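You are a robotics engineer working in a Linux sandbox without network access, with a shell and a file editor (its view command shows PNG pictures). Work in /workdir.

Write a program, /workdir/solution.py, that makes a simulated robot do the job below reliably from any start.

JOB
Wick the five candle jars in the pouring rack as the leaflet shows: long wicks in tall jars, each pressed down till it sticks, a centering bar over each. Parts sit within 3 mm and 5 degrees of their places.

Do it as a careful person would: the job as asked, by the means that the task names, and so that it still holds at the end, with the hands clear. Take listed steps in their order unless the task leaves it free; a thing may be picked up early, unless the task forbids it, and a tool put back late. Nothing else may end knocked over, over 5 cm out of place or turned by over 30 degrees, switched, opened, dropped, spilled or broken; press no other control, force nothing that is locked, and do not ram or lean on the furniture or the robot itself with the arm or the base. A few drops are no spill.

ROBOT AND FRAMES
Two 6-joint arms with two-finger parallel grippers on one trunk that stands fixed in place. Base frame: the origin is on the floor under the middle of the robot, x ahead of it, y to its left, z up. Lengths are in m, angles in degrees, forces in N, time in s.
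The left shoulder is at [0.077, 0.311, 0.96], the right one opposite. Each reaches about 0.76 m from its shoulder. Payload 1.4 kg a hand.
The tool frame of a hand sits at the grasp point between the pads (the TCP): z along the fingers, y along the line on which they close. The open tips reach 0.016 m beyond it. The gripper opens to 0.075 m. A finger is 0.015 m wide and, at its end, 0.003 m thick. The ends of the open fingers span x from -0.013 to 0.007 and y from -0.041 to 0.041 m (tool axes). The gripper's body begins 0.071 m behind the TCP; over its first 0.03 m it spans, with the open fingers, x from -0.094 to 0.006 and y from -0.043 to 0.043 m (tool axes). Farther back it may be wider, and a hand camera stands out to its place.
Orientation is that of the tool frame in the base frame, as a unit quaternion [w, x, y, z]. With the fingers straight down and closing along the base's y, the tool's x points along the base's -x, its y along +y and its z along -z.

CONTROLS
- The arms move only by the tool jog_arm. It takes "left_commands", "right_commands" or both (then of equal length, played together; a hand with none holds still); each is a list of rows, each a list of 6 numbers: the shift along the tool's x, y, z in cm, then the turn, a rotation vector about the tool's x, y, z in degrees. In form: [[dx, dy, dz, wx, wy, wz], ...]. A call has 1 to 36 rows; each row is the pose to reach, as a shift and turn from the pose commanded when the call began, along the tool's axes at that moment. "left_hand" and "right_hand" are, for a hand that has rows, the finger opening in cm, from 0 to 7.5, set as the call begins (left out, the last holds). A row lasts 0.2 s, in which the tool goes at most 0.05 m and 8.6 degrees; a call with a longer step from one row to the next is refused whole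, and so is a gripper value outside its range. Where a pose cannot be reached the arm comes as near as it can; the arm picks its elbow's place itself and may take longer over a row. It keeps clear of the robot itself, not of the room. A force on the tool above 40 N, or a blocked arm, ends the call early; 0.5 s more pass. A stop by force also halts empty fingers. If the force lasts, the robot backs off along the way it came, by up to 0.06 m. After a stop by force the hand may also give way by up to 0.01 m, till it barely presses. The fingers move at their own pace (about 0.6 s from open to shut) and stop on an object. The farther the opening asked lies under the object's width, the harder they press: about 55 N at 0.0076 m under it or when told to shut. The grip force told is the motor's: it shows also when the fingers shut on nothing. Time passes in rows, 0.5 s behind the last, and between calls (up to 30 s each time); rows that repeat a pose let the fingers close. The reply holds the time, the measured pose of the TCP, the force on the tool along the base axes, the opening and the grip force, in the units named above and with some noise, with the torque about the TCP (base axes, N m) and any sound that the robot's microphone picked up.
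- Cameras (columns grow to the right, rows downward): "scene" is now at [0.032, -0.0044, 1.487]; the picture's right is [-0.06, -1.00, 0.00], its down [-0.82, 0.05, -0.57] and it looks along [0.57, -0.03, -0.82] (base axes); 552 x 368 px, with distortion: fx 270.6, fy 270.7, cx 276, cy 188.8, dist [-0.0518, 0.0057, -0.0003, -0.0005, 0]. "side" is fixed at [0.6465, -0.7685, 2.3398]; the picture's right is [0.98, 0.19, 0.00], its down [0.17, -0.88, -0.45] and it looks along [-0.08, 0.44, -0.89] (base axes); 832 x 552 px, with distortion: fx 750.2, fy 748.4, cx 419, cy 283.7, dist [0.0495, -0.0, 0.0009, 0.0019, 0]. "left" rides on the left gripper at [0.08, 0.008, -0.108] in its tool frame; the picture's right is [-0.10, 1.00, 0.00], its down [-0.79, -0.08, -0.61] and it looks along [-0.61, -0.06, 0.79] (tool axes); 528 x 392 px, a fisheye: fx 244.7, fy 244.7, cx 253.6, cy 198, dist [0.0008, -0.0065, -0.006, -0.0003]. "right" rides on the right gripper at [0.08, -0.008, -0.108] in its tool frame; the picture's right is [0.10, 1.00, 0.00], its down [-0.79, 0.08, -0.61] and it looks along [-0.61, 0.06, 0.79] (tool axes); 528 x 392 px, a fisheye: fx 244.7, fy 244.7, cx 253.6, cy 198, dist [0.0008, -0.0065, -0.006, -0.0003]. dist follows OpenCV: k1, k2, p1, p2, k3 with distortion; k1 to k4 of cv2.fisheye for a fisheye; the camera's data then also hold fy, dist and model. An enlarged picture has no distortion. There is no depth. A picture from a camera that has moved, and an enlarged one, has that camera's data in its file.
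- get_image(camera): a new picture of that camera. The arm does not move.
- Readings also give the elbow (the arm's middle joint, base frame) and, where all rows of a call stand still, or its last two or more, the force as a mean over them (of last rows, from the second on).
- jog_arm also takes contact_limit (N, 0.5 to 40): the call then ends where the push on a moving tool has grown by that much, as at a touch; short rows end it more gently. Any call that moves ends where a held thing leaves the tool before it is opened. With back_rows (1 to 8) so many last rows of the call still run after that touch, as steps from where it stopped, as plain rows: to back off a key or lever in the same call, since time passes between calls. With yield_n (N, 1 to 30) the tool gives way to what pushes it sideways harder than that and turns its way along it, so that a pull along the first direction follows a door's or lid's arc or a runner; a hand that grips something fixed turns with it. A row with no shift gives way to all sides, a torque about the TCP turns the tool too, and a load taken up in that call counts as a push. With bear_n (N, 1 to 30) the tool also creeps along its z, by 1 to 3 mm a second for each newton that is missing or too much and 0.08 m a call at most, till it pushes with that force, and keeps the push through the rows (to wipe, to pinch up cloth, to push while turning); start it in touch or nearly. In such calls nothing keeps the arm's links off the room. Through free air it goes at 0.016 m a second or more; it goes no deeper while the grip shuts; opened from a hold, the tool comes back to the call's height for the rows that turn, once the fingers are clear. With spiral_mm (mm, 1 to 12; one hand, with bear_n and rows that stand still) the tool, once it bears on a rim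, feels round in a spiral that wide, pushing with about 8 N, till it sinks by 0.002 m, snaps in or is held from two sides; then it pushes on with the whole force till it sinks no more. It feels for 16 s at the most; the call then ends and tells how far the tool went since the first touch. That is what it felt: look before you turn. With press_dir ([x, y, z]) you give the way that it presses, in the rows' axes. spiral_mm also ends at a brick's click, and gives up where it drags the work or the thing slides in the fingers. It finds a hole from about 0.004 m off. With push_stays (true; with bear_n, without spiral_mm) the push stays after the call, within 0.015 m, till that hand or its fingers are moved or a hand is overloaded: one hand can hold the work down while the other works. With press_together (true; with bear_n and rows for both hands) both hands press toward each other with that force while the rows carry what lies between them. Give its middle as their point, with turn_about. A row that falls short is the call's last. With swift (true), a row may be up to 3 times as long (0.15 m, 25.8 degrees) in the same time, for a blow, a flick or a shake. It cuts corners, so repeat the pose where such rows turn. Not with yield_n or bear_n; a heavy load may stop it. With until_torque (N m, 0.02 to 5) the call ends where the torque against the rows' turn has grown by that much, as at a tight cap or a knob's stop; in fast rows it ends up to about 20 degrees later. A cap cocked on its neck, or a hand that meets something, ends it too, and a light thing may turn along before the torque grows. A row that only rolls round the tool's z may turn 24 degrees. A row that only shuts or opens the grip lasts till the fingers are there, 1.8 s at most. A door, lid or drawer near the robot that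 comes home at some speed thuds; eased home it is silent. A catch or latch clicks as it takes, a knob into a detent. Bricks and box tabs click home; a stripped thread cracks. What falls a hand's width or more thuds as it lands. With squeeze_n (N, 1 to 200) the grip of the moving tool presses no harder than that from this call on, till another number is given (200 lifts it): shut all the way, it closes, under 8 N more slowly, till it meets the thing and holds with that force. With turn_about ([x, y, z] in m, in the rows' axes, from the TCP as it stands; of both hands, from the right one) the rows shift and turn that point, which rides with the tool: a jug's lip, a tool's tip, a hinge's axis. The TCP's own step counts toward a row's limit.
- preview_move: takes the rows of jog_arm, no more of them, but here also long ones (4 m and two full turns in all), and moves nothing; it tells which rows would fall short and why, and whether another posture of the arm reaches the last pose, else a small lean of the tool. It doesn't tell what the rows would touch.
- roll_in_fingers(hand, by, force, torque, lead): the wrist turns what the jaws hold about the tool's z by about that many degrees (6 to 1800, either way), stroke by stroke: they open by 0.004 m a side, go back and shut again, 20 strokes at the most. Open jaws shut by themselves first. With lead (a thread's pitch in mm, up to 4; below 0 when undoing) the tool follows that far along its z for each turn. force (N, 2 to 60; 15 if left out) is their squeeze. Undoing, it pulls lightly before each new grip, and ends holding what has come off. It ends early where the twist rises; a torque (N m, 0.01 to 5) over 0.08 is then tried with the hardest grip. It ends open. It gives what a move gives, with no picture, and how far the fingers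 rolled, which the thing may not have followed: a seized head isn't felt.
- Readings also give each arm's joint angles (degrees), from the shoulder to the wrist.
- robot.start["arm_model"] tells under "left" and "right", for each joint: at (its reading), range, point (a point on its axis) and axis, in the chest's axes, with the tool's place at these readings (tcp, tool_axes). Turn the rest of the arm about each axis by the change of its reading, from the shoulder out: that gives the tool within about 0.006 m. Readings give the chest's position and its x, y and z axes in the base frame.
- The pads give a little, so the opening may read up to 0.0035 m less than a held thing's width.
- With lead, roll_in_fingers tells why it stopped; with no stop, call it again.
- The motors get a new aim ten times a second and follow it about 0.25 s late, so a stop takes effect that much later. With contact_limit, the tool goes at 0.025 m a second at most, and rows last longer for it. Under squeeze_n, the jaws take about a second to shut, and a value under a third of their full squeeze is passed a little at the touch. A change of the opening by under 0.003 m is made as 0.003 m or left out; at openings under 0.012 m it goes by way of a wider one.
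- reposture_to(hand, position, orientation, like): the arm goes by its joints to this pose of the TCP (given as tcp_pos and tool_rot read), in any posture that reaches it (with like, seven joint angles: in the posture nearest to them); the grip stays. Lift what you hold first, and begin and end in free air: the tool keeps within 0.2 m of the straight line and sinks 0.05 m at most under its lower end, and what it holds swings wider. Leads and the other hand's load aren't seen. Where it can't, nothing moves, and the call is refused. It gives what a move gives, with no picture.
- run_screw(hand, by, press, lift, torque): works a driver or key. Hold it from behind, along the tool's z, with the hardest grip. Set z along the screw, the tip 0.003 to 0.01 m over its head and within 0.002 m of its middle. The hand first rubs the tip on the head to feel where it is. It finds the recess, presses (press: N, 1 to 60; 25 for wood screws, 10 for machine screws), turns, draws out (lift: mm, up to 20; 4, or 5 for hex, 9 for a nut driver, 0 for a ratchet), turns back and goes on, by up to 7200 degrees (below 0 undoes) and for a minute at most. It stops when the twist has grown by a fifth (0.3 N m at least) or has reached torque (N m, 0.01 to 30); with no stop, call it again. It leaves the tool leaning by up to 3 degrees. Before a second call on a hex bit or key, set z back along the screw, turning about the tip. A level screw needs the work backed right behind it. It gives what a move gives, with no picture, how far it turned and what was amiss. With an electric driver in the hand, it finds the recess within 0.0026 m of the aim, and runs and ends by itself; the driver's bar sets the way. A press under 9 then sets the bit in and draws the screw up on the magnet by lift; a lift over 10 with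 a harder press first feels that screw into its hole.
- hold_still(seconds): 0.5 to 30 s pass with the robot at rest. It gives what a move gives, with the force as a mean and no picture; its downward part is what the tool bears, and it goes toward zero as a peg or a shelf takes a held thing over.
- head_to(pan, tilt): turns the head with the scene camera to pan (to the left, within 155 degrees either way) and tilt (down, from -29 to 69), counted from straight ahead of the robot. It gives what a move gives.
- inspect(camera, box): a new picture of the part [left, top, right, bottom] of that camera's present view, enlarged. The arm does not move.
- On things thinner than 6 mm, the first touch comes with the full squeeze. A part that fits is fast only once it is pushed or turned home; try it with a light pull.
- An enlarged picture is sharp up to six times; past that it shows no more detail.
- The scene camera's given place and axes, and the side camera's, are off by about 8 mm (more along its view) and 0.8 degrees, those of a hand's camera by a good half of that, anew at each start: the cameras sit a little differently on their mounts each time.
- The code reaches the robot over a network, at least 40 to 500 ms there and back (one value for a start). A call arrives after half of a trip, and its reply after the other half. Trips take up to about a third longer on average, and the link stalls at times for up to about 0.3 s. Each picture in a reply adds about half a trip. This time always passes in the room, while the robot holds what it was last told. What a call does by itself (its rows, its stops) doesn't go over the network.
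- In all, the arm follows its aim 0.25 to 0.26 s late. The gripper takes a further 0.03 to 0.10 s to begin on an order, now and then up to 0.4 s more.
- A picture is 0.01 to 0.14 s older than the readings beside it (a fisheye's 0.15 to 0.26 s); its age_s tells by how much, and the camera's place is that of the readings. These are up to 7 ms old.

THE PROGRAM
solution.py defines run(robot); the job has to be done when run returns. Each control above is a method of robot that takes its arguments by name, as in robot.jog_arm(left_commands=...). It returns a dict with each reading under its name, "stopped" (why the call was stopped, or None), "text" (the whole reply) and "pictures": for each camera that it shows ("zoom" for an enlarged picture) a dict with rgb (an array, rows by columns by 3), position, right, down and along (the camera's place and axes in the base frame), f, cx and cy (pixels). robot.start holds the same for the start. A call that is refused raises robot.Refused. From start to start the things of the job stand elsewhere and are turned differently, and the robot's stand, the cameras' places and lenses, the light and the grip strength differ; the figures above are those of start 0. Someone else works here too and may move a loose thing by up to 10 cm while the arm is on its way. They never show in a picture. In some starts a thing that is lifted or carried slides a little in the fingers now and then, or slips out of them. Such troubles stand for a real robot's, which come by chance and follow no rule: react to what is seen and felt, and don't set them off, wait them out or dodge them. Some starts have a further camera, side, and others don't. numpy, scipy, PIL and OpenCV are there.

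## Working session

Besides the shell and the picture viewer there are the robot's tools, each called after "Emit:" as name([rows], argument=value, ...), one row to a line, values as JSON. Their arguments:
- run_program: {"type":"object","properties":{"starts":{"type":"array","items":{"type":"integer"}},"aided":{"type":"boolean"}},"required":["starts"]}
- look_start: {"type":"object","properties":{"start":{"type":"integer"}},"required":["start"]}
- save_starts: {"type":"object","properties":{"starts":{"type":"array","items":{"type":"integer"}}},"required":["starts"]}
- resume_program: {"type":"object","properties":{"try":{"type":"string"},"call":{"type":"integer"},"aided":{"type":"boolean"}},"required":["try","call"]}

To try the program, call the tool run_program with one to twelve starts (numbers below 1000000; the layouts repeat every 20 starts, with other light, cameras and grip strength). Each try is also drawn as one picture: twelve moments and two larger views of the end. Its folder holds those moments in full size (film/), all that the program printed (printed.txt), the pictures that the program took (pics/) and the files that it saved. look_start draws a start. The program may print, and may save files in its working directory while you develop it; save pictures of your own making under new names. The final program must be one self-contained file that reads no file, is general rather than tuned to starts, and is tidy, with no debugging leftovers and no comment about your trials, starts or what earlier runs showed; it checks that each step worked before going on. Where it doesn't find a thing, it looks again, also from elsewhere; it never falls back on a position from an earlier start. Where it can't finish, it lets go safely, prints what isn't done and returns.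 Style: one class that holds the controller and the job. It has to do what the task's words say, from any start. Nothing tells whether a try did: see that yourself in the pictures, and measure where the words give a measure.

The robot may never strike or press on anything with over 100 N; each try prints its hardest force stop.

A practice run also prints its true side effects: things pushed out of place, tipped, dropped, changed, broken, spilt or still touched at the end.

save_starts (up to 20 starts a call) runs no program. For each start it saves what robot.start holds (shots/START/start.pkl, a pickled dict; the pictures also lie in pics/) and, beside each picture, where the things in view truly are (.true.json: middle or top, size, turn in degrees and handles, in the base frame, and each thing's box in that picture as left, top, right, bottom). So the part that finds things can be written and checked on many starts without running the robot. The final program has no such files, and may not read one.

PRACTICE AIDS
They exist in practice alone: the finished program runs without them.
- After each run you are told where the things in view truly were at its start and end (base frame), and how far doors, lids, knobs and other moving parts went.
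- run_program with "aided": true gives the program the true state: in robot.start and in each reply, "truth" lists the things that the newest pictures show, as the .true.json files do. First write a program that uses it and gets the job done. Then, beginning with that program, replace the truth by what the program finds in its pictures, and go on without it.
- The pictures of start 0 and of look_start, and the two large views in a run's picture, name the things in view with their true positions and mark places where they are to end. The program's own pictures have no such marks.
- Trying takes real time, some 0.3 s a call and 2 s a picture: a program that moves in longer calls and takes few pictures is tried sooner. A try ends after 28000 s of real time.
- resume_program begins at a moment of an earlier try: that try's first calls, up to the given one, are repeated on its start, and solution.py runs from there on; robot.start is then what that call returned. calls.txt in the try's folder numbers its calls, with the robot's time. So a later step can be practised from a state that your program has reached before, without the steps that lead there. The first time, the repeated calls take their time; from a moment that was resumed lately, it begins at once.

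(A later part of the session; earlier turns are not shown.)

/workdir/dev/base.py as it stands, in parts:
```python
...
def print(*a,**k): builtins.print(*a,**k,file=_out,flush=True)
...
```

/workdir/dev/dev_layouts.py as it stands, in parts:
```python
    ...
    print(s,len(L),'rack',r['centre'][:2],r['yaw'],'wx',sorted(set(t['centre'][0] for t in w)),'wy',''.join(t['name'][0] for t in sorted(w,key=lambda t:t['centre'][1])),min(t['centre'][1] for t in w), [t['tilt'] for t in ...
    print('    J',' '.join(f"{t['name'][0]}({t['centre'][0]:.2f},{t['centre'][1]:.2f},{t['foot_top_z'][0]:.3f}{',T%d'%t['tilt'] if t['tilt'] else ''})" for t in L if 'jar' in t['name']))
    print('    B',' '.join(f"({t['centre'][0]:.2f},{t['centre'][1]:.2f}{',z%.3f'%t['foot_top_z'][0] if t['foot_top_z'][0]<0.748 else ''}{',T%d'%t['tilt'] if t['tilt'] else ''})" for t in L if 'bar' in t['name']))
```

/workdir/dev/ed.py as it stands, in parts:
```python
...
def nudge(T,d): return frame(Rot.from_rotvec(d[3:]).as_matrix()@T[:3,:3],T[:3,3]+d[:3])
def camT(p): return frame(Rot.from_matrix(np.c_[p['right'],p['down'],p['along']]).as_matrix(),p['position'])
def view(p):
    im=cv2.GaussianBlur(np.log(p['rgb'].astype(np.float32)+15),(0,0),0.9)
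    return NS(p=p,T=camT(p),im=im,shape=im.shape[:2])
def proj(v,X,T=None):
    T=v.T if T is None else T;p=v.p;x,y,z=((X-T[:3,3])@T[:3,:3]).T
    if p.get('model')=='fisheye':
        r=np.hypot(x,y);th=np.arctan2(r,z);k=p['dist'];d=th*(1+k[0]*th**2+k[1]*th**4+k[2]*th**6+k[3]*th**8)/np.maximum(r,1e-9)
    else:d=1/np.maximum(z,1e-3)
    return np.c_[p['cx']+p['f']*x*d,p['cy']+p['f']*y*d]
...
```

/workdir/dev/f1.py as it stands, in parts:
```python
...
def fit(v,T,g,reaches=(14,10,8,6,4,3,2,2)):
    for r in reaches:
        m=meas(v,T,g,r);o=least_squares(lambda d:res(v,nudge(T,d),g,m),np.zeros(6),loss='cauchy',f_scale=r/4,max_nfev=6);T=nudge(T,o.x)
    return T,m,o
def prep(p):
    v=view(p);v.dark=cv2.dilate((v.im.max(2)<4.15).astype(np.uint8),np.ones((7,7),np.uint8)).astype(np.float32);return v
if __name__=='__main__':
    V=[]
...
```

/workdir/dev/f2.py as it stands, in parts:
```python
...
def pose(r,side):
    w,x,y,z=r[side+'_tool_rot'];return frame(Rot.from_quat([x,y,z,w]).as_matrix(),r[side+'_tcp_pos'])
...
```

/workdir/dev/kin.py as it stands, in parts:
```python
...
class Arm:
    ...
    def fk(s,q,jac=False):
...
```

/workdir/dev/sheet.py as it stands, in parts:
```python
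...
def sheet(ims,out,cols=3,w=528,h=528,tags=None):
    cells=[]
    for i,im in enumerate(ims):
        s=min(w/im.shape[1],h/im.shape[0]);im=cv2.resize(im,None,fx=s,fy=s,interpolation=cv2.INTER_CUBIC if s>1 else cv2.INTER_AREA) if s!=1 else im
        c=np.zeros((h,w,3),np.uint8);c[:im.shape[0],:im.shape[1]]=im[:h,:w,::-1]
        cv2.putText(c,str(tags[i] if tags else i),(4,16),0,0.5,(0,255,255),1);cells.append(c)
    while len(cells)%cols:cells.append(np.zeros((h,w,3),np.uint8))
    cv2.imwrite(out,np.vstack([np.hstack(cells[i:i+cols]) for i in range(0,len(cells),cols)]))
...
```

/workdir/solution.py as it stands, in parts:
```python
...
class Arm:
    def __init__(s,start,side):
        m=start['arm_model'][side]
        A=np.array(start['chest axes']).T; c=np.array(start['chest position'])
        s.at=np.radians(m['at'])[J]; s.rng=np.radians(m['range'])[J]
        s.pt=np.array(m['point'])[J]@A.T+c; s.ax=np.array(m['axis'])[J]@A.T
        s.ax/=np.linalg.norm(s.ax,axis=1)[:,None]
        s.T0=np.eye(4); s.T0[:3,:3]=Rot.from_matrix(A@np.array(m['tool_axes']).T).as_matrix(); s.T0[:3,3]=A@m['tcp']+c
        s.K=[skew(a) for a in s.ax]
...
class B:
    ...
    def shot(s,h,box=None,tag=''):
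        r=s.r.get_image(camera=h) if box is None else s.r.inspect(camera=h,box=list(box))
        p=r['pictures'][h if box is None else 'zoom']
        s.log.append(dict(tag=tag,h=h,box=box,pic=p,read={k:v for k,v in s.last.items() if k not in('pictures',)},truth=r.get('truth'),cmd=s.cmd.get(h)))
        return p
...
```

```bash
cd /workdir; export OMP_NUM_THREADS=1 OPENBLAS_NUM_THREADS=1; sed -i "s/^G=dict.*/G=dict(pitch=.078,ro=.0328,ri=.02546,h=.01784,hi=.01672,t=.00653,fl=.00672,L=.1948,W=.0389)/" dev/f1.py
cat > dev/f3.py <<'E'
import sys,pickle;sys.path.insert(0,'dev')
from f1 import *;from f2 import pose,dif,sc,C;from kin import Arm,J
def model(arm,c,x):
    h=c['h'];Tr=pose(c['read'],h);M=np.linalg.inv(Tr)@c['cam'];q=np.radians(c['read'][h+'_joint angles'])[J]
    F,Jm,pt,ax=arm.fk(q,True);d=Jm@x[:6]+x[6:12];return nudge(Tr,d)@nudge(np.eye(4),x[12:18])@M
sig=np.r_[[.01]*6,[.004]*3,[.04]*3,[.003]*3,[.02]*3]
k=0
for run in('005_start1','005_start9','005_start14'):
    st=pickle.load(open(f'runs/{run}/start.pkl','rb'));L=[l for l in pickle.load(open(f'runs/{run}/log.pkl','rb')) if l['tag']=='calz']
    for l in L:C[k]['v']=prep(l['pic']);k+=1
    for h in('left','right'):
        arm=Arm(st,h);A=[c for c in C if c['run']==run and c['h']==h]
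        for it in range(3):
            D=sorted(A,key=lambda c:c['r'])[:8+5*it]
            def f(x): return np.concatenate([dif(model(arm,c,x),c['T0']@np.linalg.inv(c['T'])@c['cam'])/np.r_[[.002]*3,[.006]*3] for c in D]+[x/sig])
            x=least_squares(f,np.zeros(18),loss='soft_l1').x
            for c in A:
                T,m,o=fit(c['v'],c['cam']@np.linalg.inv(model(arm,c,x))@c['T0'],G,(5,4,3,3,2,2));r=np.median(abs(o.fun))
                if r<c['r']:c.update(T=T,r=r,n=len(m[0]))
        print(run,h,np.sort(np.round([c['r'] for c in A],2)))
    for c in C:c.pop('v',0)
pickle.dump(C,open('dev/cal.pkl','wb'))
E
python3 dev/f3.py
cat > dev/f4.py <<'E'
import sys,pickle;sys.path.insert(0,'dev')
from f1 import *;from f2 import pose,dif,sc,C;from kin import Arm,J
runs=('005_start1','005_start9','005_start14')
def cols(arm,c):
    h=c['h'];Tr=pose(c['read'],h);q=np.radians(c['read'][h+'_joint angles'])[J];F,Jm,pt,ax=arm.fk(q,True);R=Tr[:3,:3];I=np.eye(6)
    tau=np.cross(Tr[:3,3]-.1*R[:,2]-pt,[0,0,-1]);tau=(tau*ax).sum(1)
    return dict(joint=(Jm,.02),wpos=(I[:,:3],.01),wrot=(I[:,3:],.05),tpos=(I[:,:3]@R,.005),trot=(I[:,3:]@R,.05),sag=(Jm*tau,.05),gain=(Jm*(q-np.radians([0,30,70,60,90,0])),.02),
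       sin=(np.c_[Jm*np.sin(q),Jm*np.cos(q)],.01),sin2=(np.c_[Jm*np.sin(2*q),Jm*np.cos(2*q)],.01),lin=(np.kron(I[:,:3],Tr[:3,3]-[.4,0,.93]),.02),linr=(np.kron(I[:,3:],Tr[:3,3]-[.4,0,.93]),.05))
S=[]
for run in runs:
    st=pickle.load(open(f'runs/{run}/start.pkl','rb'))
    for h in('left','right'):
        arm=Arm(st,h);D=[c for c in C if c['run']==run and c['h']==h and c['r']<.3]
        for c in D:
            Tr=pose(c['read'],h);M=np.linalg.inv(Tr)@c['cam'];c['e']=dif(c['T0']@np.linalg.inv(c['T'])@c['cam']@np.linalg.inv(M),Tr);c['cols']=cols(arm,c)
        S.append(D)
w=1/np.r_[[.0005]*3,[.003]*3]
for names in ('joint tpos trot','wpos wrot tpos trot','joint wpos wrot tpos trot','joint wpos wrot tpos trot sag','joint wpos wrot tpos trot gain','joint wpos wrot tpos trot sag gain','joint wpos wrot tpos trot sin','joint wpos wrot tpos trot sin2','joint wpos wrot tpos trot lin linr'):
    E=[];show=[]
    for D in S:
        A=np.array([np.hstack([c['cols'][n][0]*c['cols'][n][1] for n in names.split()])*w[:,None] for c in D]);b=np.array([c['e']*w for c in D])
        def sol(i):
            a=A[i].reshape(-1,A.shape[2]);return np.linalg.solve(a.T@a+np.eye(a.shape[1]),a.T@b[i].ravel())
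        for k in range(len(D)):E.append((b[k]-A[k]@sol(np.arange(len(D))!=k))/w*sc)
        show.append(sol(np.arange(len(D)))*np.concatenate([[D[0]['cols'][n][1]*(1000 if 'pos' in n else 57.3)]*D[0]['cols'][n][0].shape[1] for n in names.split()]))
    print(names,np.round(np.median(np.abs(E),0)*1.48,2),len(E))
    if names in('joint wpos wrot tpos trot sag',):print(np.round(show,1))
E
python3 dev/f4.py
```

```text
005_start1 left [0.13 0.13 0.14 0.14 0.15 0.15 0.16 0.16 0.16 0.16 0.16 0.17 0.17 0.18 0.18 0.18 0.19 0.19 0.2  0.2  0.22 0.25]
005_start1 right [0.12 0.13 0.13 0.13 0.15 0.15 0.15 0.16 0.16 0.16 0.17 0.17 0.18 0.18 0.18 0.18 0.2  0.21 0.21 0.22 0.23 0.26]
005_start9 left [0.13 0.13 0.14 0.14 0.14 0.15 0.15 0.15 0.16 0.16 0.16 0.16 0.17 0.17 0.17 0.17 0.18 0.18 0.19 0.19 0.22 0.22]
005_start9 right [0.16 0.17 0.17 0.17 0.18 0.2  0.22 0.22 0.22 0.23 0.24 0.24 0.24 0.25 0.25 0.26 0.27 0.28 0.3  0.3  0.35 0.38]
005_start14 left [0.13 0.14 0.14 0.15 0.15 0.15 0.16 0.16 0.16 0.16 0.16 0.17 0.18 0.18 0.18 0.18 0.19 0.2  0.22 0.24 0.41 0.48]
005_start14 right [0.12 0.13 0.13 0.13 0.13 0.13 0.14 0.14 0.14 0.14 0.16 0.17 0.17 0.18 0.18 0.2  0.21 0.25 0.28 0.28 0.29 0.3 ]
joint tpos trot [2.24 2.27 2.14 0.27 0.22 0.14] 126
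wpos wrot tpos trot [1.88 2.5  2.35 0.52 0.67 0.25] 126
joint wpos wrot tpos trot [0.72 1.05 0.92 0.13 0.16 0.12] 126
joint wpos wrot tpos trot sag [0.56 0.95 0.76 0.1  0.14 0.11] 126
[[ -0.3  -0.6   0.2  -2.8  -1.6   0.3 -17.2   1.   -3.1   0.2  -0.4  -0.2  -1.6  -2.5   3.4   0.    0.7  -0.9   0.    2.4  -4.8   7.3   2.6   0.5]
 [  0.4  -0.7   0.1   2.3   1.8  -0.   10.2   3.   -4.   -0.   -0.2  -0.2   4.4  -0.2  -0.5  -0.4   0.3  -0.2   0.    1.4  -0.4   4.    5.6  -0.3]
 [  0.7  -1.2   0.8   2.9   2.4  -0.8  10.9  -7.9  -9.5   0.   -0.3   0.2   8.4   3.3  -7.6   0.2   0.3   4.3   0.    2.   -2.9   4.5   2.    0. ]
 [  0.4  -1.5   1.5   0.8   2.3  -0.6   4.7   7.3  -1.2  -0.3  -0.7   0.3   4.8  -7.5  -5.2   0.    0.   -1.2   0.    3.3  -4.    8.4   2.    0.5]
 [ -0.4  -0.1   0.7  -3.5  -1.6  -0.1 -12.6   2.7   1.2   0.3  -0.4   0.    3.6   0.5  -1.8   0.2  -0.2   0.9   0.    1.2  -2.3   3.4   2.5  -0. ]
 [ -0.1  -1.2   0.8  -1.9   0.3   0.2  -7.5   2.1  -3.   -0.   -0.1   0.1  -2.7   5.7  -0.3  -0.4  -0.1  -0.4   0.    1.8  -1.9   4.6   2.4  -0.5]]
joint wpos wrot tpos trot gain [0.59 0.81 0.69 0.1  0.12 0.1 ] 126
joint wpos wrot tpos trot sag gain [0.59 0.86 0.7  0.1  0.13 0.11] 126
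joint wpos wrot tpos trot sin [0.59 0.86 0.73 0.09 0.13 0.1 ] 126
joint wpos wrot tpos trot sin2 [0.61 0.87 0.83 0.1  0.13 0.11] 126
joint wpos wrot tpos trot lin linr [0.67 0.8  0.55 0.1  0.15 0.11] 126
```

```bash
cd /workdir; export OMP_NUM_THREADS=1; cat > dev/g1.py <<'E'
import sys,pickle;sys.path.insert(0,'dev')
from ed import *;from f2 import pose;from sheet import sheet
ims=[];tags=[]
def ortho(l,x0=.006):
    v=view(l['pic']);M=np.linalg.inv(pose(l['read'],l['h']))@v.T;w=l['read'][l['h']+'_width']
    ys,zs=np.meshgrid(np.arange(-.08,.08,.0002),np.arange(.03,-.08,-.0002));u=proj(v,np.c_[np.full(ys.size,x0),ys.ravel(),zs.ravel()],M).reshape(*ys.shape,2).astype(np.float32)
    im=cv2.remap((255*(l['pic']['rgb']/255)**.5).astype(np.uint8),u[...,0],u[...,1],1)
    im[::50,::3]=(255,0,0);im[::3,::50]=(255,0,0);im[150,:]=(0,255,0);im[:,400]=(0,255,0);return im,f"w={w} {np.round(M[:3,3],4)}"
L=pickle.load(open('runs/004_start0/log.pkl','rb'))
for i in(1,3,5,7):
    a,b=ortho(L[i]);ims.append(a);tags.append(b)
sheet(ims,'v/a.png',2,800,550,tags)
# tips
for run in('005_start1','005_start9','005_start14'):
    L=[l for l in pickle.load(open(f'runs/{run}/log.pkl','rb')) if l['tag']=='finger']
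    print([ (l['read'][l['h']+'_width'],np.round((np.linalg.inv(pose(l['read'],l['h']))@camT(l['pic']))[:3,3],4)) for l in L[::3]])
    print(np.linalg.inv(pose(L[0]['read'],'left'))@camT(L[0]['pic']))
E
python3 dev/g1.py
```

```text
[(0.0752, array([ 0.0792,  0.0091, -0.1086])), (0.0752, array([ 0.0802, -0.0079, -0.1083]))]
[[-0.0982 -0.7863 -0.6099  0.0792]
 [ 0.9952 -0.0782 -0.0594  0.0091]
 [-0.001  -0.6128  0.7902 -0.1086]
 [ 0.      0.      0.      1.    ]]
[(0.075, array([ 0.079 ,  0.0084, -0.1085])), (0.075, array([ 0.0798, -0.0083, -0.1083]))]
[[-0.0986 -0.7863 -0.6099  0.079 ]
 [ 0.9951 -0.0785 -0.0597  0.0084]
 [-0.0009 -0.6128  0.7902 -0.1085]
 [ 0.      0.      0.      1.    ]]
[(0.075, array([ 0.0805,  0.0069, -0.1087])), (0.075, array([ 0.0795, -0.0079, -0.1085]))]
[[-0.0968 -0.7863 -0.6102  0.0805]
 [ 0.9953 -0.0767 -0.0591  0.0069]
 [-0.0003 -0.6131  0.79   -0.1087]
 [ 0.      0.      0.      1.    ]]
```

View /workdir/v/a.png

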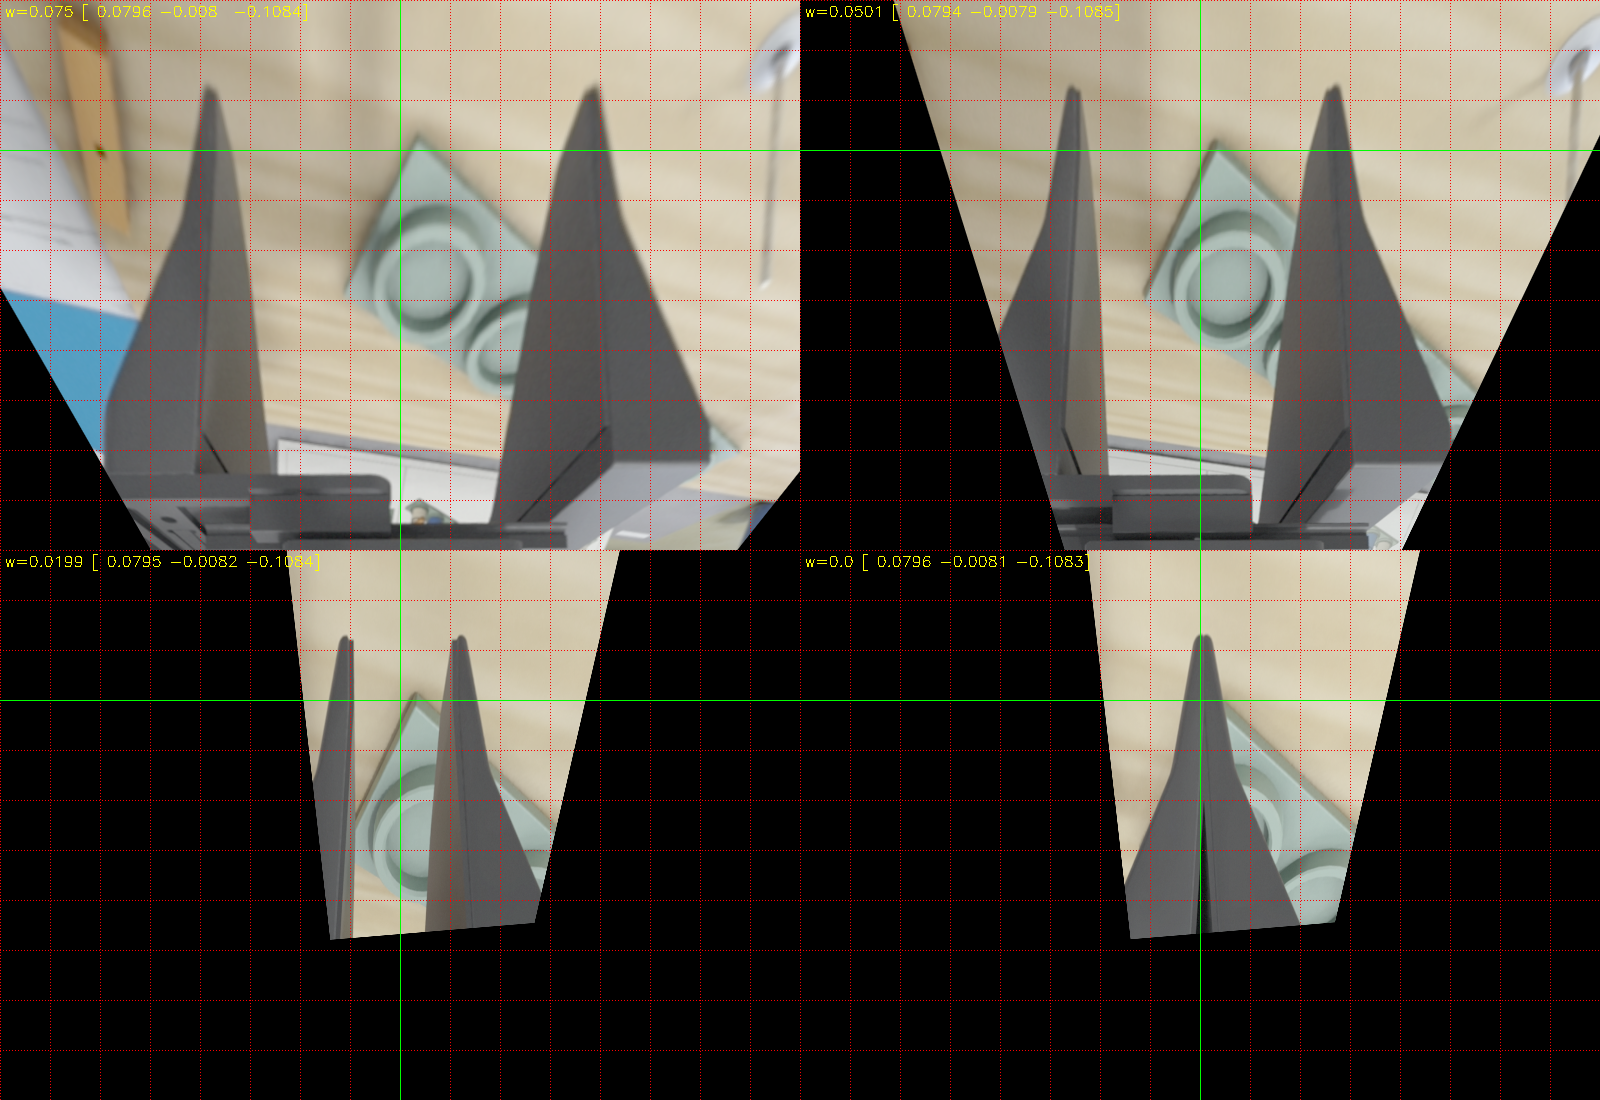

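```bash
mkdir -p /workdir/src; cd /workdir; cat > src/a_head.py <<'E'
"""Wick five candle jars in the pouring rack: jars, then wicks, then centering bars.

One Kalman filter holds the reading errors of both arms, the mounts of the hand
cameras and the pose of every part. It is fed by fitting edge models of the parts
to enlarged hand-camera pictures. The filter's world frame is the base frame,
shifted so that the top of the work board lies exactly at z = BOARD.
"""
import itertools
from types import SimpleNamespace

import cv2
import numpy as np
from scipy.ndimage import gaussian_filter1d
from scipy.spatial import ConvexHull
from scipy.spatial.transform import Rotation

HANDS = ("left", "right")
JOINTS = [0, 1, 3, 4, 5, 6]             # the six joints among the seven readings
UP = np.array([0.0, 0.0, 1.0])
MM = 0.001
DEG = np.pi / 180

# Sizes (m). Each part's origin is the middle of its foot, z up.
BOARD, BOARD_THICKNESS = 0.75, 0.011
RACK_HALF = (0.1948, 0.0389)
RACK_PLATE, RACK_PITCH = 0.0066, 0.078
RING_OUTER, RING_OUTER_TOP = 0.0328, 0.0178
RING_INNER, RING_INNER_TOP = 0.0255, 0.0167
JAR_RADIUS, JAR_WALL, JAR_FLOOR = 0.025, 0.0025, 0.005
JAR_HEIGHT = {"short": 0.048, "tall": 0.066}
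WICK_HEIGHT = {"short": 0.074, "tall": 0.092}
WICK_RADIUS, TAB_RADIUS, TAB_THICKNESS = 0.0015, 0.009, 0.001
COLLAR_RADIUS, COLLAR_TOP = 0.0026, 0.006
BAR_HALF = (0.033, 0.008)
BAR_UNDERSIDE, BAR_TOP, BAR_HOLE = 0.005, 0.013, 0.0023
FOOT_INNER, FOOT_HALF_WIDTH = 0.0255, 0.007
LEAFLET_ORDER = ("short", "tall", "short", "tall", "short")

# The camera-side face of a finger lies at x = FINGER_FACE; its outline as (thickness, z).
FINGER_FACE = 0.0065
FINGER_OUTLINE = ((0.0020, 0.016), (0.0062, -0.0115), (0.0220, -0.049))

# An arm's share of the filter's state, and how well each entry is known at first.
OFFSET, SAG, BASE, TIP, MOUNT, PLAY = (slice(0, 6), slice(6, 10), slice(10, 16),
                                       slice(16, 19), slice(19, 25), slice(25, 31))
PLAY_SPREAD = np.array([0.5 * MM] * 3 + [0.1 * DEG] * 3)
ARM_SPREAD = np.r_[np.array([1, 1.2, 1.2, 3, 2.5, 3]) * DEG, np.array([1, 1.5, 2.5, 2]) * DEG,
                   [12 * MM] * 3, [0.4 * DEG] * 3, [1 * MM] * 3,
                   [3.5 * MM] * 3, [0.5 * DEG] * 3, PLAY_SPREAD]
USUAL_SAG = np.array([2.0, -2.6, 5.0, 2.5]) * DEG       # per metre of lever


# ---------------------------------------------------------------- geometry

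def unit(v):
    return v / np.maximum(np.linalg.norm(v, axis=-1, keepdims=True), 1e-12)


def turn(vector):
    """The rotation matrix of a rotation vector."""
    return cv2.Rodrigues(np.asarray(vector, float))[0]


def frame(position=(0, 0, 0), rotation=None):
    pose = np.eye(4)
    pose[:3, 3] = position
    if rotation is not None:
        pose[:3, :3] = rotation
    return pose


def inverse(pose):
    return frame(-pose[:3, :3].T @ pose[:3, 3], pose[:3, :3].T)


def carry(pose, points):
    return np.asarray(points) @ pose[..., :3, :3].swapaxes(-1, -2) + pose[..., None, :3, 3].squeeze(
        -2 if pose.ndim == 2 else ())


def nudged(pose, twist):
    """A pose shifted, and turned about its own origin, along its parent's axes."""
    return frame(pose[:3, 3] + twist[:3], turn(twist[3:]) @ pose[:3, :3])


def shifted(pose, shift):
    return frame(pose[:3, 3] + shift, pose[:3, :3])


def twist_between(start, end):
    rotation = Rotation.from_matrix(end[:3, :3] @ start[:3, :3].T)
    return np.r_[end[:3, 3] - start[:3, 3], rotation.as_rotvec()]


def lever(arm):
    """Maps a twist about one point to the same motion about a point `arm` away."""
    matrix = np.eye(6)
    matrix[:3, 3:] = np.cross(np.eye(3), arm).T
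    return matrix


def twice(rotation):
    return np.kron(np.eye(2), rotation)


def tilt_of(pose):
    return np.arccos(np.clip(pose[2, 2], -1, 1))


def yaw_of(pose):
    return np.arctan2(pose[1, 0], pose[0, 0])


def level_frame(position, yaw=0.0):
    return frame(position, turn(UP * yaw))


def tool_frame(position, heading, lean):
    """Fingers down, the camera looking along `heading`, the tips leaning that way by `lean`."""
    return frame(position, turn(UP * heading) @ turn([0, np.pi - lean, 0]))


def convex(corners):
    """A convex solid as its corners and bounding planes."""
    corners = np.array(corners, float)
    return corners, np.unique(ConvexHull(corners).equations.round(6), axis=0)


def block(xs, ys, zs):
    return convex(list(itertools.product(xs, ys, zs)))


def finger(side):
    """The solids of one finger, its pad at y = 0."""
    (tip, z0), (waist, z1), (root, z2) = FINGER_OUTLINE
    sections = [(z0, -0.005, tip + 0.001), (z1, -0.030, waist + 0.001), (-0.034, -0.051, 0.017),
                (z2, -0.088, root + 0.001), (-0.073, -0.094, root + 0.002)]
    return [convex([(x, side * y, z) for z, back, thick in pair
                    for x in (back, FINGER_FACE) for y in (0, thick)])
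            for pair in zip(sections, sections[1:])]


FINGERS = {side: finger(side) for side in (-1, 1)}
PALM = [block((-0.094, 0.006), (-0.05, 0.05), (-0.101, -0.071)),
        block((-0.094, -0.010), (-0.036, 0.036), (-0.27, -0.101))]
CAMERA_BODY = [block((0.072, 0.106), (-0.022, 0.022), (-0.134, -0.100)),
               block((-0.02, 0.08), (-0.014, 0.014), (-0.126, -0.108))]
BAR_BODY = block((-BAR_HALF[0], BAR_HALF[0]), (-BAR_HALF[1], BAR_HALF[1]), (BAR_UNDERSIDE, BAR_TOP))


def hand_solids(opening, camera=True):
    """The hand as (solid, its shift in the tool frame)."""
    solids = [(solid, np.array([0, side * opening / 2, 0]))
              for side in (-1, 1) for solid in FINGERS[side]]
    return solids + [(solid, np.zeros(3)) for solid in PALM + (CAMERA_BODY if camera else [])]


def hidden_by_solid(eye, points, planes, margin):
    """Which sight lines pass through a convex solid grown by `margin`."""
    start = planes[:, :3] @ eye + planes[:, 3] - margin
    rate = (points - eye) @ planes[:, :3].T
    rate[np.abs(rate) < 1e-12] = 1e-12
    crossing = -start / rate
    enter = np.where(rate < 0, crossing, 0).max(1)
    leave = np.where(rate > 0, crossing, 1).min(1)
    return np.maximum(enter, 0) < np.minimum(leave, 1)


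def hidden_by_tube(eye, points, inner, outer, low, high):
    """Which sight lines pass through the wall of an upright tube."""
    ray = points - eye
    rise = np.where(np.abs(ray[:, 2]) < 1e-9, 1e-9, ray[:, 2])
    ends = np.sort([(low - eye[2]) / rise, (high - eye[2]) / rise], axis=0)
    enter, leave = np.maximum(ends[0], 0), np.minimum(ends[1], 1)
    flat = ray[:, :2]
    nearest = np.clip(-(flat @ eye[:2]) / np.maximum((flat ** 2).sum(1), 1e-12), enter, leave)
    near, first, last = (np.linalg.norm(eye[:2] + t[:, None] * flat, axis=1)
                         for t in (nearest, enter, leave))
    return (enter < leave) & (near < outer) & (np.maximum(first, last) > inner)


def hidden_by_part(part, eye, points, own):
    """Which points (in the part's frame) the part hides; `own` for points on its own edges."""
    grow = -0.9 * MM if own else 0.7 * MM
    if part.kind == "jar":
        top = part.height + (-0.6 * MM if own else grow)
        return (hidden_by_tube(eye, points, JAR_RADIUS - JAR_WALL - grow, JAR_RADIUS + grow, MM, top)
                | hidden_by_tube(eye, points, -1, JAR_RADIUS + grow, MM, JAR_FLOOR - MM))
    if part.kind == "wick":
        return hidden_by_tube(eye, points, -1, WICK_RADIUS + grow, 0, part.height + grow)
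    if part.kind == "bar":
        return hidden_by_solid(eye, points, BAR_BODY[1], -0.3 * MM if own else grow)
    return np.any([hidden_by_tube(eye - seat, points - seat, RING_INNER - grow, RING_OUTER + grow,
                                  MM, RING_OUTER_TOP + 2 * min(grow, 0))
                   for seat in map(ring_seat, range(5))], axis=0)


def ring_seat(index):
    return np.array([(index - 2) * RACK_PITCH, 0, 0])


# ---------------------------------------------------------------- edge models
# A row is a point, its tangent, the radius of the rounding whose outline is seen
# there, and two directions: the edge shows if the eye lies towards either of them.

def circle_edge(radius, z, count, rounding=0.0, outward=0.0, upward=1.0, middle=(0, 0, 0)):
    angle = (np.arange(count) + 0.5) * 2 * np.pi / count
    radial = np.c_[np.cos(angle), np.sin(angle), 0 * angle]
    facing = outward * radial + upward * UP
    return np.c_[middle + radius * radial + z * UP, np.cross(UP, radial),
                 np.full(count, rounding), facing, facing]


def line_edge(start, end, count, rounding=0.0, faces=((0, 0, 0), (0, 0, 0))):
    start, end = np.array(start, float), np.array(end, float)
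    points = start + np.outer((np.arange(count) + 0.5) / count, end - start)
    return np.c_[points, np.tile(np.r_[unit(end - start), rounding, faces[0], faces[1]], (count, 1))]


def rod_edges(radius, low, high, count):
    return [line_edge(UP * low, UP * high, count, side * radius) for side in (-1, 1)]


def block_edges(low, high, spacing):
    low, high, axes, edges = np.array(low), np.array(high), np.eye(3), []
    for a, b, c in ((0, 1, 2), (1, 2, 0), (2, 0, 1)):
        for i, j in itertools.product((0, 1), repeat=2):
            start = low + (high - low) * (axes[b] * i + axes[c] * j)
            length = high[a] - low[a]
            edges.append(line_edge(start, start + axes[a] * length, max(2, round(length / spacing)),
                                   faces=(axes[b] * (2 * i - 1), axes[c] * (2 * j - 1))))
    return edges


def rack_edges():
    edges = block_edges((-RACK_HALF[0], -RACK_HALF[1], 0), (*RACK_HALF, RACK_PLATE), 0.012)
    edges = [edge for edge in edges if edge[0, 2] > RACK_PLATE - 1e-6]
    for seat in map(ring_seat, range(5)):
        edges += [circle_edge(RING_OUTER, RING_OUTER_TOP, 44, middle=seat),
                  circle_edge(RING_INNER, RING_INNER_TOP, 44, middle=seat),
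                  circle_edge(RING_INNER, RACK_PLATE, 24, outward=-1, upward=-0.25, middle=seat)]
    return edges


def jar_edges(height):
    lip = JAR_WALL / 2
    return [circle_edge(JAR_RADIUS - lip, height - lip, 80, -lip, outward=-1, upward=0.1),
            circle_edge(JAR_RADIUS - lip, height - lip, 80, lip, outward=1, upward=0.1),
            circle_edge(JAR_RADIUS - JAR_WALL, JAR_FLOOR, 36, outward=-1, upward=0),
            circle_edge(JAR_RADIUS - lip, lip, 40, -lip, outward=1, upward=0),
            circle_edge(JAR_RADIUS - lip, lip, 40, lip, outward=-1, upward=-0.1),
            *rod_edges(JAR_RADIUS, 0.002, height - 0.002, 14)]


def wick_edges(height):
    rim = TAB_THICKNESS / 2
    return [circle_edge(TAB_RADIUS, TAB_THICKNESS, 48, outward=-1, upward=0),
            circle_edge(TAB_RADIUS, rim, 48, outward=1, upward=0),
            circle_edge(WICK_RADIUS, height, 20, outward=-1, upward=0),
            *rod_edges(COLLAR_RADIUS, TAB_THICKNESS, COLLAR_TOP, 3),
            *rod_edges(WICK_RADIUS, COLLAR_TOP + 0.002, height, 26)]


def bar_edges():
    length, width = BAR_HALF
    edges = block_edges((-length, -width, BAR_UNDERSIDE), (length, width, BAR_TOP), 0.0025)
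    for low, high in ((-length, -FOOT_INNER), (FOOT_INNER, length)):
        foot = block_edges((low, -FOOT_HALF_WIDTH, 0), (high, FOOT_HALF_WIDTH, BAR_UNDERSIDE), 0.004)
        edges += [edge for edge in foot if edge[0, 2] < BAR_UNDERSIDE - 1e-6]
    return edges + [circle_edge(BAR_HOLE, BAR_TOP, 20),
                    circle_edge(BAR_HOLE, BAR_UNDERSIDE, 20, upward=-1)]


def finger_edges(opening):
    edges = []
    for side in (-1, 1):
        corners = np.array([(FINGER_FACE, side * (opening / 2 + y), z) for y, z in FINGER_OUTLINE])
        for start, end in zip(corners, corners[1:]):
            edges.append(line_edge(start + 0.1 * (end - start), end - 0.1 * (end - start), 20))
        edges.append(line_edge(corners[0] - [0, side * 1.6 * MM, 0],
                               corners[0] - [0, side * 0.8 * MM, 0], 3))
    return edges


def outline(edges, eye):
    """Where the edges are seen from `eye`, and which of them face it."""
    middle, tangent, rounding = edges[:, :3], edges[:, 3:6], edges[:, 6:7]
    sight = middle - eye
    facing = np.minimum((sight * edges[:, 7:10]).sum(1), (sight * edges[:, 10:13]).sum(1)) <= 0
    across = sight - tangent * (sight * tangent).sum(1, keepdims=True)
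    sine = np.minimum(np.abs(rounding) / np.linalg.norm(across, axis=1, keepdims=True), 0.99)
    across = unit(across)
    points = (middle + rounding * np.sqrt(1 - sine ** 2) * np.cross(tangent, across)
              - np.abs(rounding) * sine * across)
    return points, facing


def surface_points(kind, height):
    """Points on a part's surface, for keeping clear of it."""
    if kind == "jar":
        rings = [circle_edge(JAR_RADIUS, z, 24) for z in np.linspace(0, height, 6)]
    elif kind == "wick":
        rings = [circle_edge(TAB_RADIUS, 0, 8), line_edge((0, 0, 0), UP * (height + 0.003), 16)]
    elif kind == "bar":
        rings = block_edges((-BAR_HALF[0], -BAR_HALF[1], 0), (*BAR_HALF, BAR_TOP), 0.008)
    else:
        rings = [circle_edge(RING_OUTER, height, 16, middle=ring_seat(k)) for k in range(5)]
        rings += block_edges((-RACK_HALF[0], -RACK_HALF[1], 0), (*RACK_HALF, RACK_PLATE), 0.015)
    return np.vstack(rings)[:, :3]


def new_part(kind, size=None):
    height = {"jar": JAR_HEIGHT.get(size), "wick": WICK_HEIGHT.get(size),
              "bar": BAR_TOP, "rack": RING_OUTER_TOP + 0.002}[kind]
    edges = {"jar": lambda: jar_edges(height), "wick": lambda: wick_edges(height),
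             "bar": bar_edges, "rack": rack_edges}[kind]()
    return SimpleNamespace(kind=kind, size=size, height=height, edges=np.vstack(edges),
                           skin=surface_points(kind, height), pose=np.eye(4), parent=None,
                           states=None, name=f"{size} {kind}" if size else kind)


# ---------------------------------------------------------------- arm kinematics

def arm_geometry(start, hand):
    """The joints' axes in the base frame, with the arm stretched ahead at right angles."""
    model = start["arm_model"][hand]
    chest = frame(start["chest position"], np.array(start["chest axes"]).T)
    tool = frame(model["tcp"], Rotation.from_matrix(np.array(model["tool_axes"]).T).as_matrix())
    arm = SimpleNamespace(zero=np.radians(model["at"])[JOINTS], tool=chest @ tool,
                          limits=np.radians(model["range"])[JOINTS],
                          points=carry(chest, np.array(model["point"])[JOINTS]),
                          axes=unit(np.array(model["axis"])[JOINTS] @ chest[:3, :3].T))
    zero = np.radians([0, 0, 90, 0, 90, 0])
    arm.tool, arm.points, arm.axes = forward(arm, zero)
    arm.zero = zero
    return arm


def forward(arm, joints):
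    """The tool's pose, and a point and the direction of each joint's axis."""
    moved, points, axes = np.eye(4), [], []
    for point, axis, angle in zip(arm.points, arm.axes, joints - arm.zero):
        points.append(carry(moved, point))
        axes.append(moved[:3, :3] @ axis)
        rotation = turn(axis * angle)
        moved = moved @ frame(point - rotation @ point, rotation)
    return moved @ arm.tool, np.array(points), np.array(axes)


def backward(arm, poses):
    """Joint angles (elbow up) for a stack of tool poses, and their margins to the limits."""
    points = arm.points
    wrist_home = np.array([points[4, 0], points[0, 1], points[5, 2]])
    wrist = poses[:, :3, :3] @ carry(inverse(arm.tool), wrist_home) + poses[:, :3, 3]
    swing = np.arctan2(wrist[:, 1] - points[0, 1], wrist[:, 0] - points[0, 0])
    unswing = Rotation.from_rotvec(-np.outer(swing, UP)).as_matrix()
    change = unswing @ poses[:, :3, :3] @ arm.tool[:3, :3].T
    pitch = np.arctan2(-change[:, 2, 0], change[:, 0, 0])
    pitch = np.where(pitch < -np.pi / 2, pitch + 2 * np.pi, pitch)
    side = np.arcsin(np.clip(change[:, 1, 0], -1, 1))
    roll = np.arctan2(-change[:, 1, 2], change[:, 1, 1])
    flat = points[:, 0] + 1j * points[:, 2]
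    upper, lower = flat[2] - flat[1], flat[3] - flat[2]
    radius = np.hypot(*(wrist[:, :2] - points[0, :2]).T)
    span = (points[0, 0] + radius + 1j * wrist[:, 2] - flat[1]
            - (wrist_home[0] + 1j * wrist_home[2] - flat[3]) * np.exp(-1j * pitch))
    cosine = (abs(span) ** 2 - abs(upper) ** 2 - abs(lower) ** 2) / (2 * abs(upper) * abs(lower))
    bend = np.arccos(np.clip(cosine, -1, 1))
    elbow = bend + np.angle(lower / upper)
    shoulder = np.angle((upper + lower * np.exp(-1j * elbow)) / span)
    signs = np.sign(arm.axes[range(6), [2, 1, 1, 1, 2, 0]])
    joints = arm.zero + signs * np.c_[swing, shoulder, elbow, pitch - shoulder - elbow, side, roll]
    margin = np.minimum(joints - arm.limits[:, 0], arm.limits[:, 1] - joints).min(1)
    return joints, np.minimum(margin, (bend - 18 * DEG) / 2)


E
cat > src/b_vision.py <<'E'
# ---------------------------------------------------------------- pictures

def camera_pose(picture):
    axes = np.c_[picture["right"], picture["down"], picture["along"]]
    return frame(picture["position"], Rotation.from_matrix(axes).as_matrix())


def project(picture, camera, points):
    """The pixels at which a camera at this pose sees the points."""
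    x, y, z = np.moveaxis((points - camera[:3, 3]) @ camera[:3, :3], -1, 0)
    if picture.get("model") == "fisheye":
        off_axis = np.maximum(np.hypot(x, y), 1e-9)
        angle = np.arctan2(off_axis, z)
        bent = np.minimum(angle, 1.3) ** 2
        scale = angle * np.polyval([*picture["dist"][::-1], 1], bent) / off_axis
    else:
        scale = 1 / np.maximum(z, 1e-3)
    return np.stack([picture["cx"] + picture["f"] * x * scale,
                     picture["cy"] + picture["f"] * y * scale], axis=-1)


def in_picture(picture, pixels, border=3):
    rows, columns = picture["rgb"].shape[:2]
    inside = ((pixels > border) & (pixels < np.array([columns, rows]) - 1 - border)).all(-1)
    if picture.get("model") == "fisheye":
        inside &= np.linalg.norm(pixels - [picture["cx"], picture["cy"]], axis=-1) < 245 - border
    return inside


def sample(image, pixels):
    pixels = pixels.astype(np.float32)
    return cv2.remap(image, pixels[..., 0], pixels[..., 1], cv2.INTER_LINEAR,
                     borderMode=cv2.BORDER_REPLICATE)


def edge_field(image, floor):
    """Edge strength (0 to 1) times the cosine and sine of twice the edge normal's angle."""
    across = cv2.Sobel(image, cv2.CV_32F, 1, 0, scale=1 / 8)
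    down = cv2.Sobel(image, cv2.CV_32F, 0, 1, scale=1 / 8)
    xx, yy, xy = (across ** 2).sum(2), (down ** 2).sum(2), (across * down).sum(2)
    return np.dstack([xx - yy, 2 * xy]) / (xx + yy + floor ** 2)[..., None]


def edge_maps(view, shrink):
    """How well an edge of each of 12 directions fits at each pixel of the shrunk picture."""
    if shrink not in view.maps:
        small = cv2.resize(view.image, None, fx=1 / shrink, fy=1 / shrink,
                           interpolation=cv2.INTER_AREA)
        field = edge_field(small, 0.03)
        strength = np.linalg.norm(field, axis=2)
        angles = np.arange(12) * np.pi / 6
        view.maps[shrink] = np.array([
            np.maximum(2 * (field @ np.float32([np.cos(a), np.sin(a)])) - strength, -0.3 * strength)
            for a in angles])
    return view.maps[shrink]


def best_shift(view, pixels, normals, reach, shrink):
    """The shift in the picture, up to `reach` pixels, that lays an outline best on edges."""
    maps = edge_maps(view, shrink)
    steps = np.arange(-np.ceil(reach / shrink), np.ceil(reach / shrink) + 1).astype(int)
    column, row = np.round((pixels + 0.5) / shrink - 0.5).astype(int).T
    direction = np.round(np.arctan2(normals[:, 1], normals[:, 0]) * 12 / np.pi).astype(int) % 12
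    rows = np.clip(row[:, None] + steps, 0, maps.shape[1] - 1)
    columns = np.clip(column[:, None] + steps, 0, maps.shape[2] - 1)
    score = maps[direction[:, None, None], rows[:, :, None], columns[:, None, :]].mean(0)
    down, across = np.unravel_index(score.argmax(), score.shape)
    return score.max(), np.array([steps[across], steps[down]]) * shrink


def edge_peaks(view, pixels, normals, reach):
    """Edges along each normal: half-pixel offsets, strengths (0 to 1) and exact offsets."""
    offsets = np.arange(-2 * reach - 3, 2 * reach + 4) / 2
    line = pixels[:, None] + offsets[:, None] * normals[:, None]
    along = normals[:, None, ::-1] * [1, -1]
    profile = sum(sample(view.image, line + k * along) for k in (-3, -1.5, 0, 1.5, 3)) / 5
    slope = np.linalg.norm(profile[:, 3:] - profile[:, :-3], axis=2) / 1.5
    before, here, after = slope[:, :-2], slope[:, 1:-1], slope[:, 2:]
    offsets = offsets[1:-4] + 0.75
    strength = np.where((here >= before) & (here > after), here ** 2 / (here ** 2 + view.grain ** 2), 0)
    exact = offsets + 0.25 * (before - after) / np.minimum(before - 2 * here + after, -1e-9)
    return offsets, strength, np.where(strength > 0, exact, offsets)


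def settle(peaks, slopes, noise, prior, pull, starts, widths):
    """Pull trial twists onto the nearest edges, ever more sharply; return the best.

    `slopes` tells how each edge point moves along its normal with a twist. Also returns
    each point's edge offset and its support (0 to 1) at the best twist.
    """
    offsets, strength, exact = peaks
    points, twists = np.arange(len(slopes)), starts
    products = (slopes[:, :, None] * slopes[:, None, :]).reshape(-1, 36)

    def lookup(table):
        index = np.round((twists @ slopes.T - offsets[0]) * 2).astype(int)
        return table[points, np.clip(index, 0, len(offsets) - 1)]

    for width in widths:
        mass, moment = (gaussian_filter1d(table, 2 * width, axis=1, mode="constant") * 5 * width
                        for table in (strength, strength * exact))
        target, support = moment / np.maximum(mass, 1e-9), np.minimum(mass, 1)
        for _ in range(3):
            weight = lookup(support) / (noise ** 2 + 2 * max(width - widths[-1], 0) ** 2)
            normal = (weight @ products).reshape(-1, 6, 6) + prior
            right = (weight * lookup(target)) @ slopes + prior @ pull
            twists = np.linalg.solve(normal, right[..., None])[..., 0]
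    strain = (((twists - pull) @ prior) * (twists - pull)).sum(1)
    best = np.argmax(lookup(support).mean(1) - 0.004 * strain)
    return twists[best], lookup(target)[best], lookup(support)[best]


E
cat > src/c_filter.py <<'E'
class CandleWicker:
    """The controller and the job."""

    def __init__(self, robot):
        self.robot = robot
        self.reply = robot.start
        self.random = np.random.default_rng(0)
        self.parts = []
        self.rack = None
        self.board = None
        self.arms = {}
        size = len(ARM_SPREAD)
        self.state = np.zeros(2 * size)
        self.covariance = np.diag(np.tile(ARM_SPREAD, 2) ** 2)
        for number, hand in enumerate(HANDS):
            arm = self.arms[hand] = arm_geometry(robot.start, hand)
            arm.states = np.arange(size) + number * size
            arm.reading = arm.command = self.reading(hand)
            arm.opening = robot.start[f"{hand}_width"]
            arm.lens = robot.start["pictures"][hand]
            arm.mount = inverse(arm.reading) @ camera_pose(arm.lens)
            self.state[arm.states[SAG]] = USUAL_SAG

    # ------------------------------------------------------------ the filter

    def reading(self, hand):
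        w, x, y, z = self.reply[f"{hand}_tool_rot"]
        return frame(self.reply[f"{hand}_tcp_pos"], Rotation.from_quat([x, y, z, w]).as_matrix())

    def true_tool(self, hand, reading):
        """Where the tool truly is at a reading, and how that depends on the state."""
        arm = self.arms[hand]
        own = self.state[arm.states]
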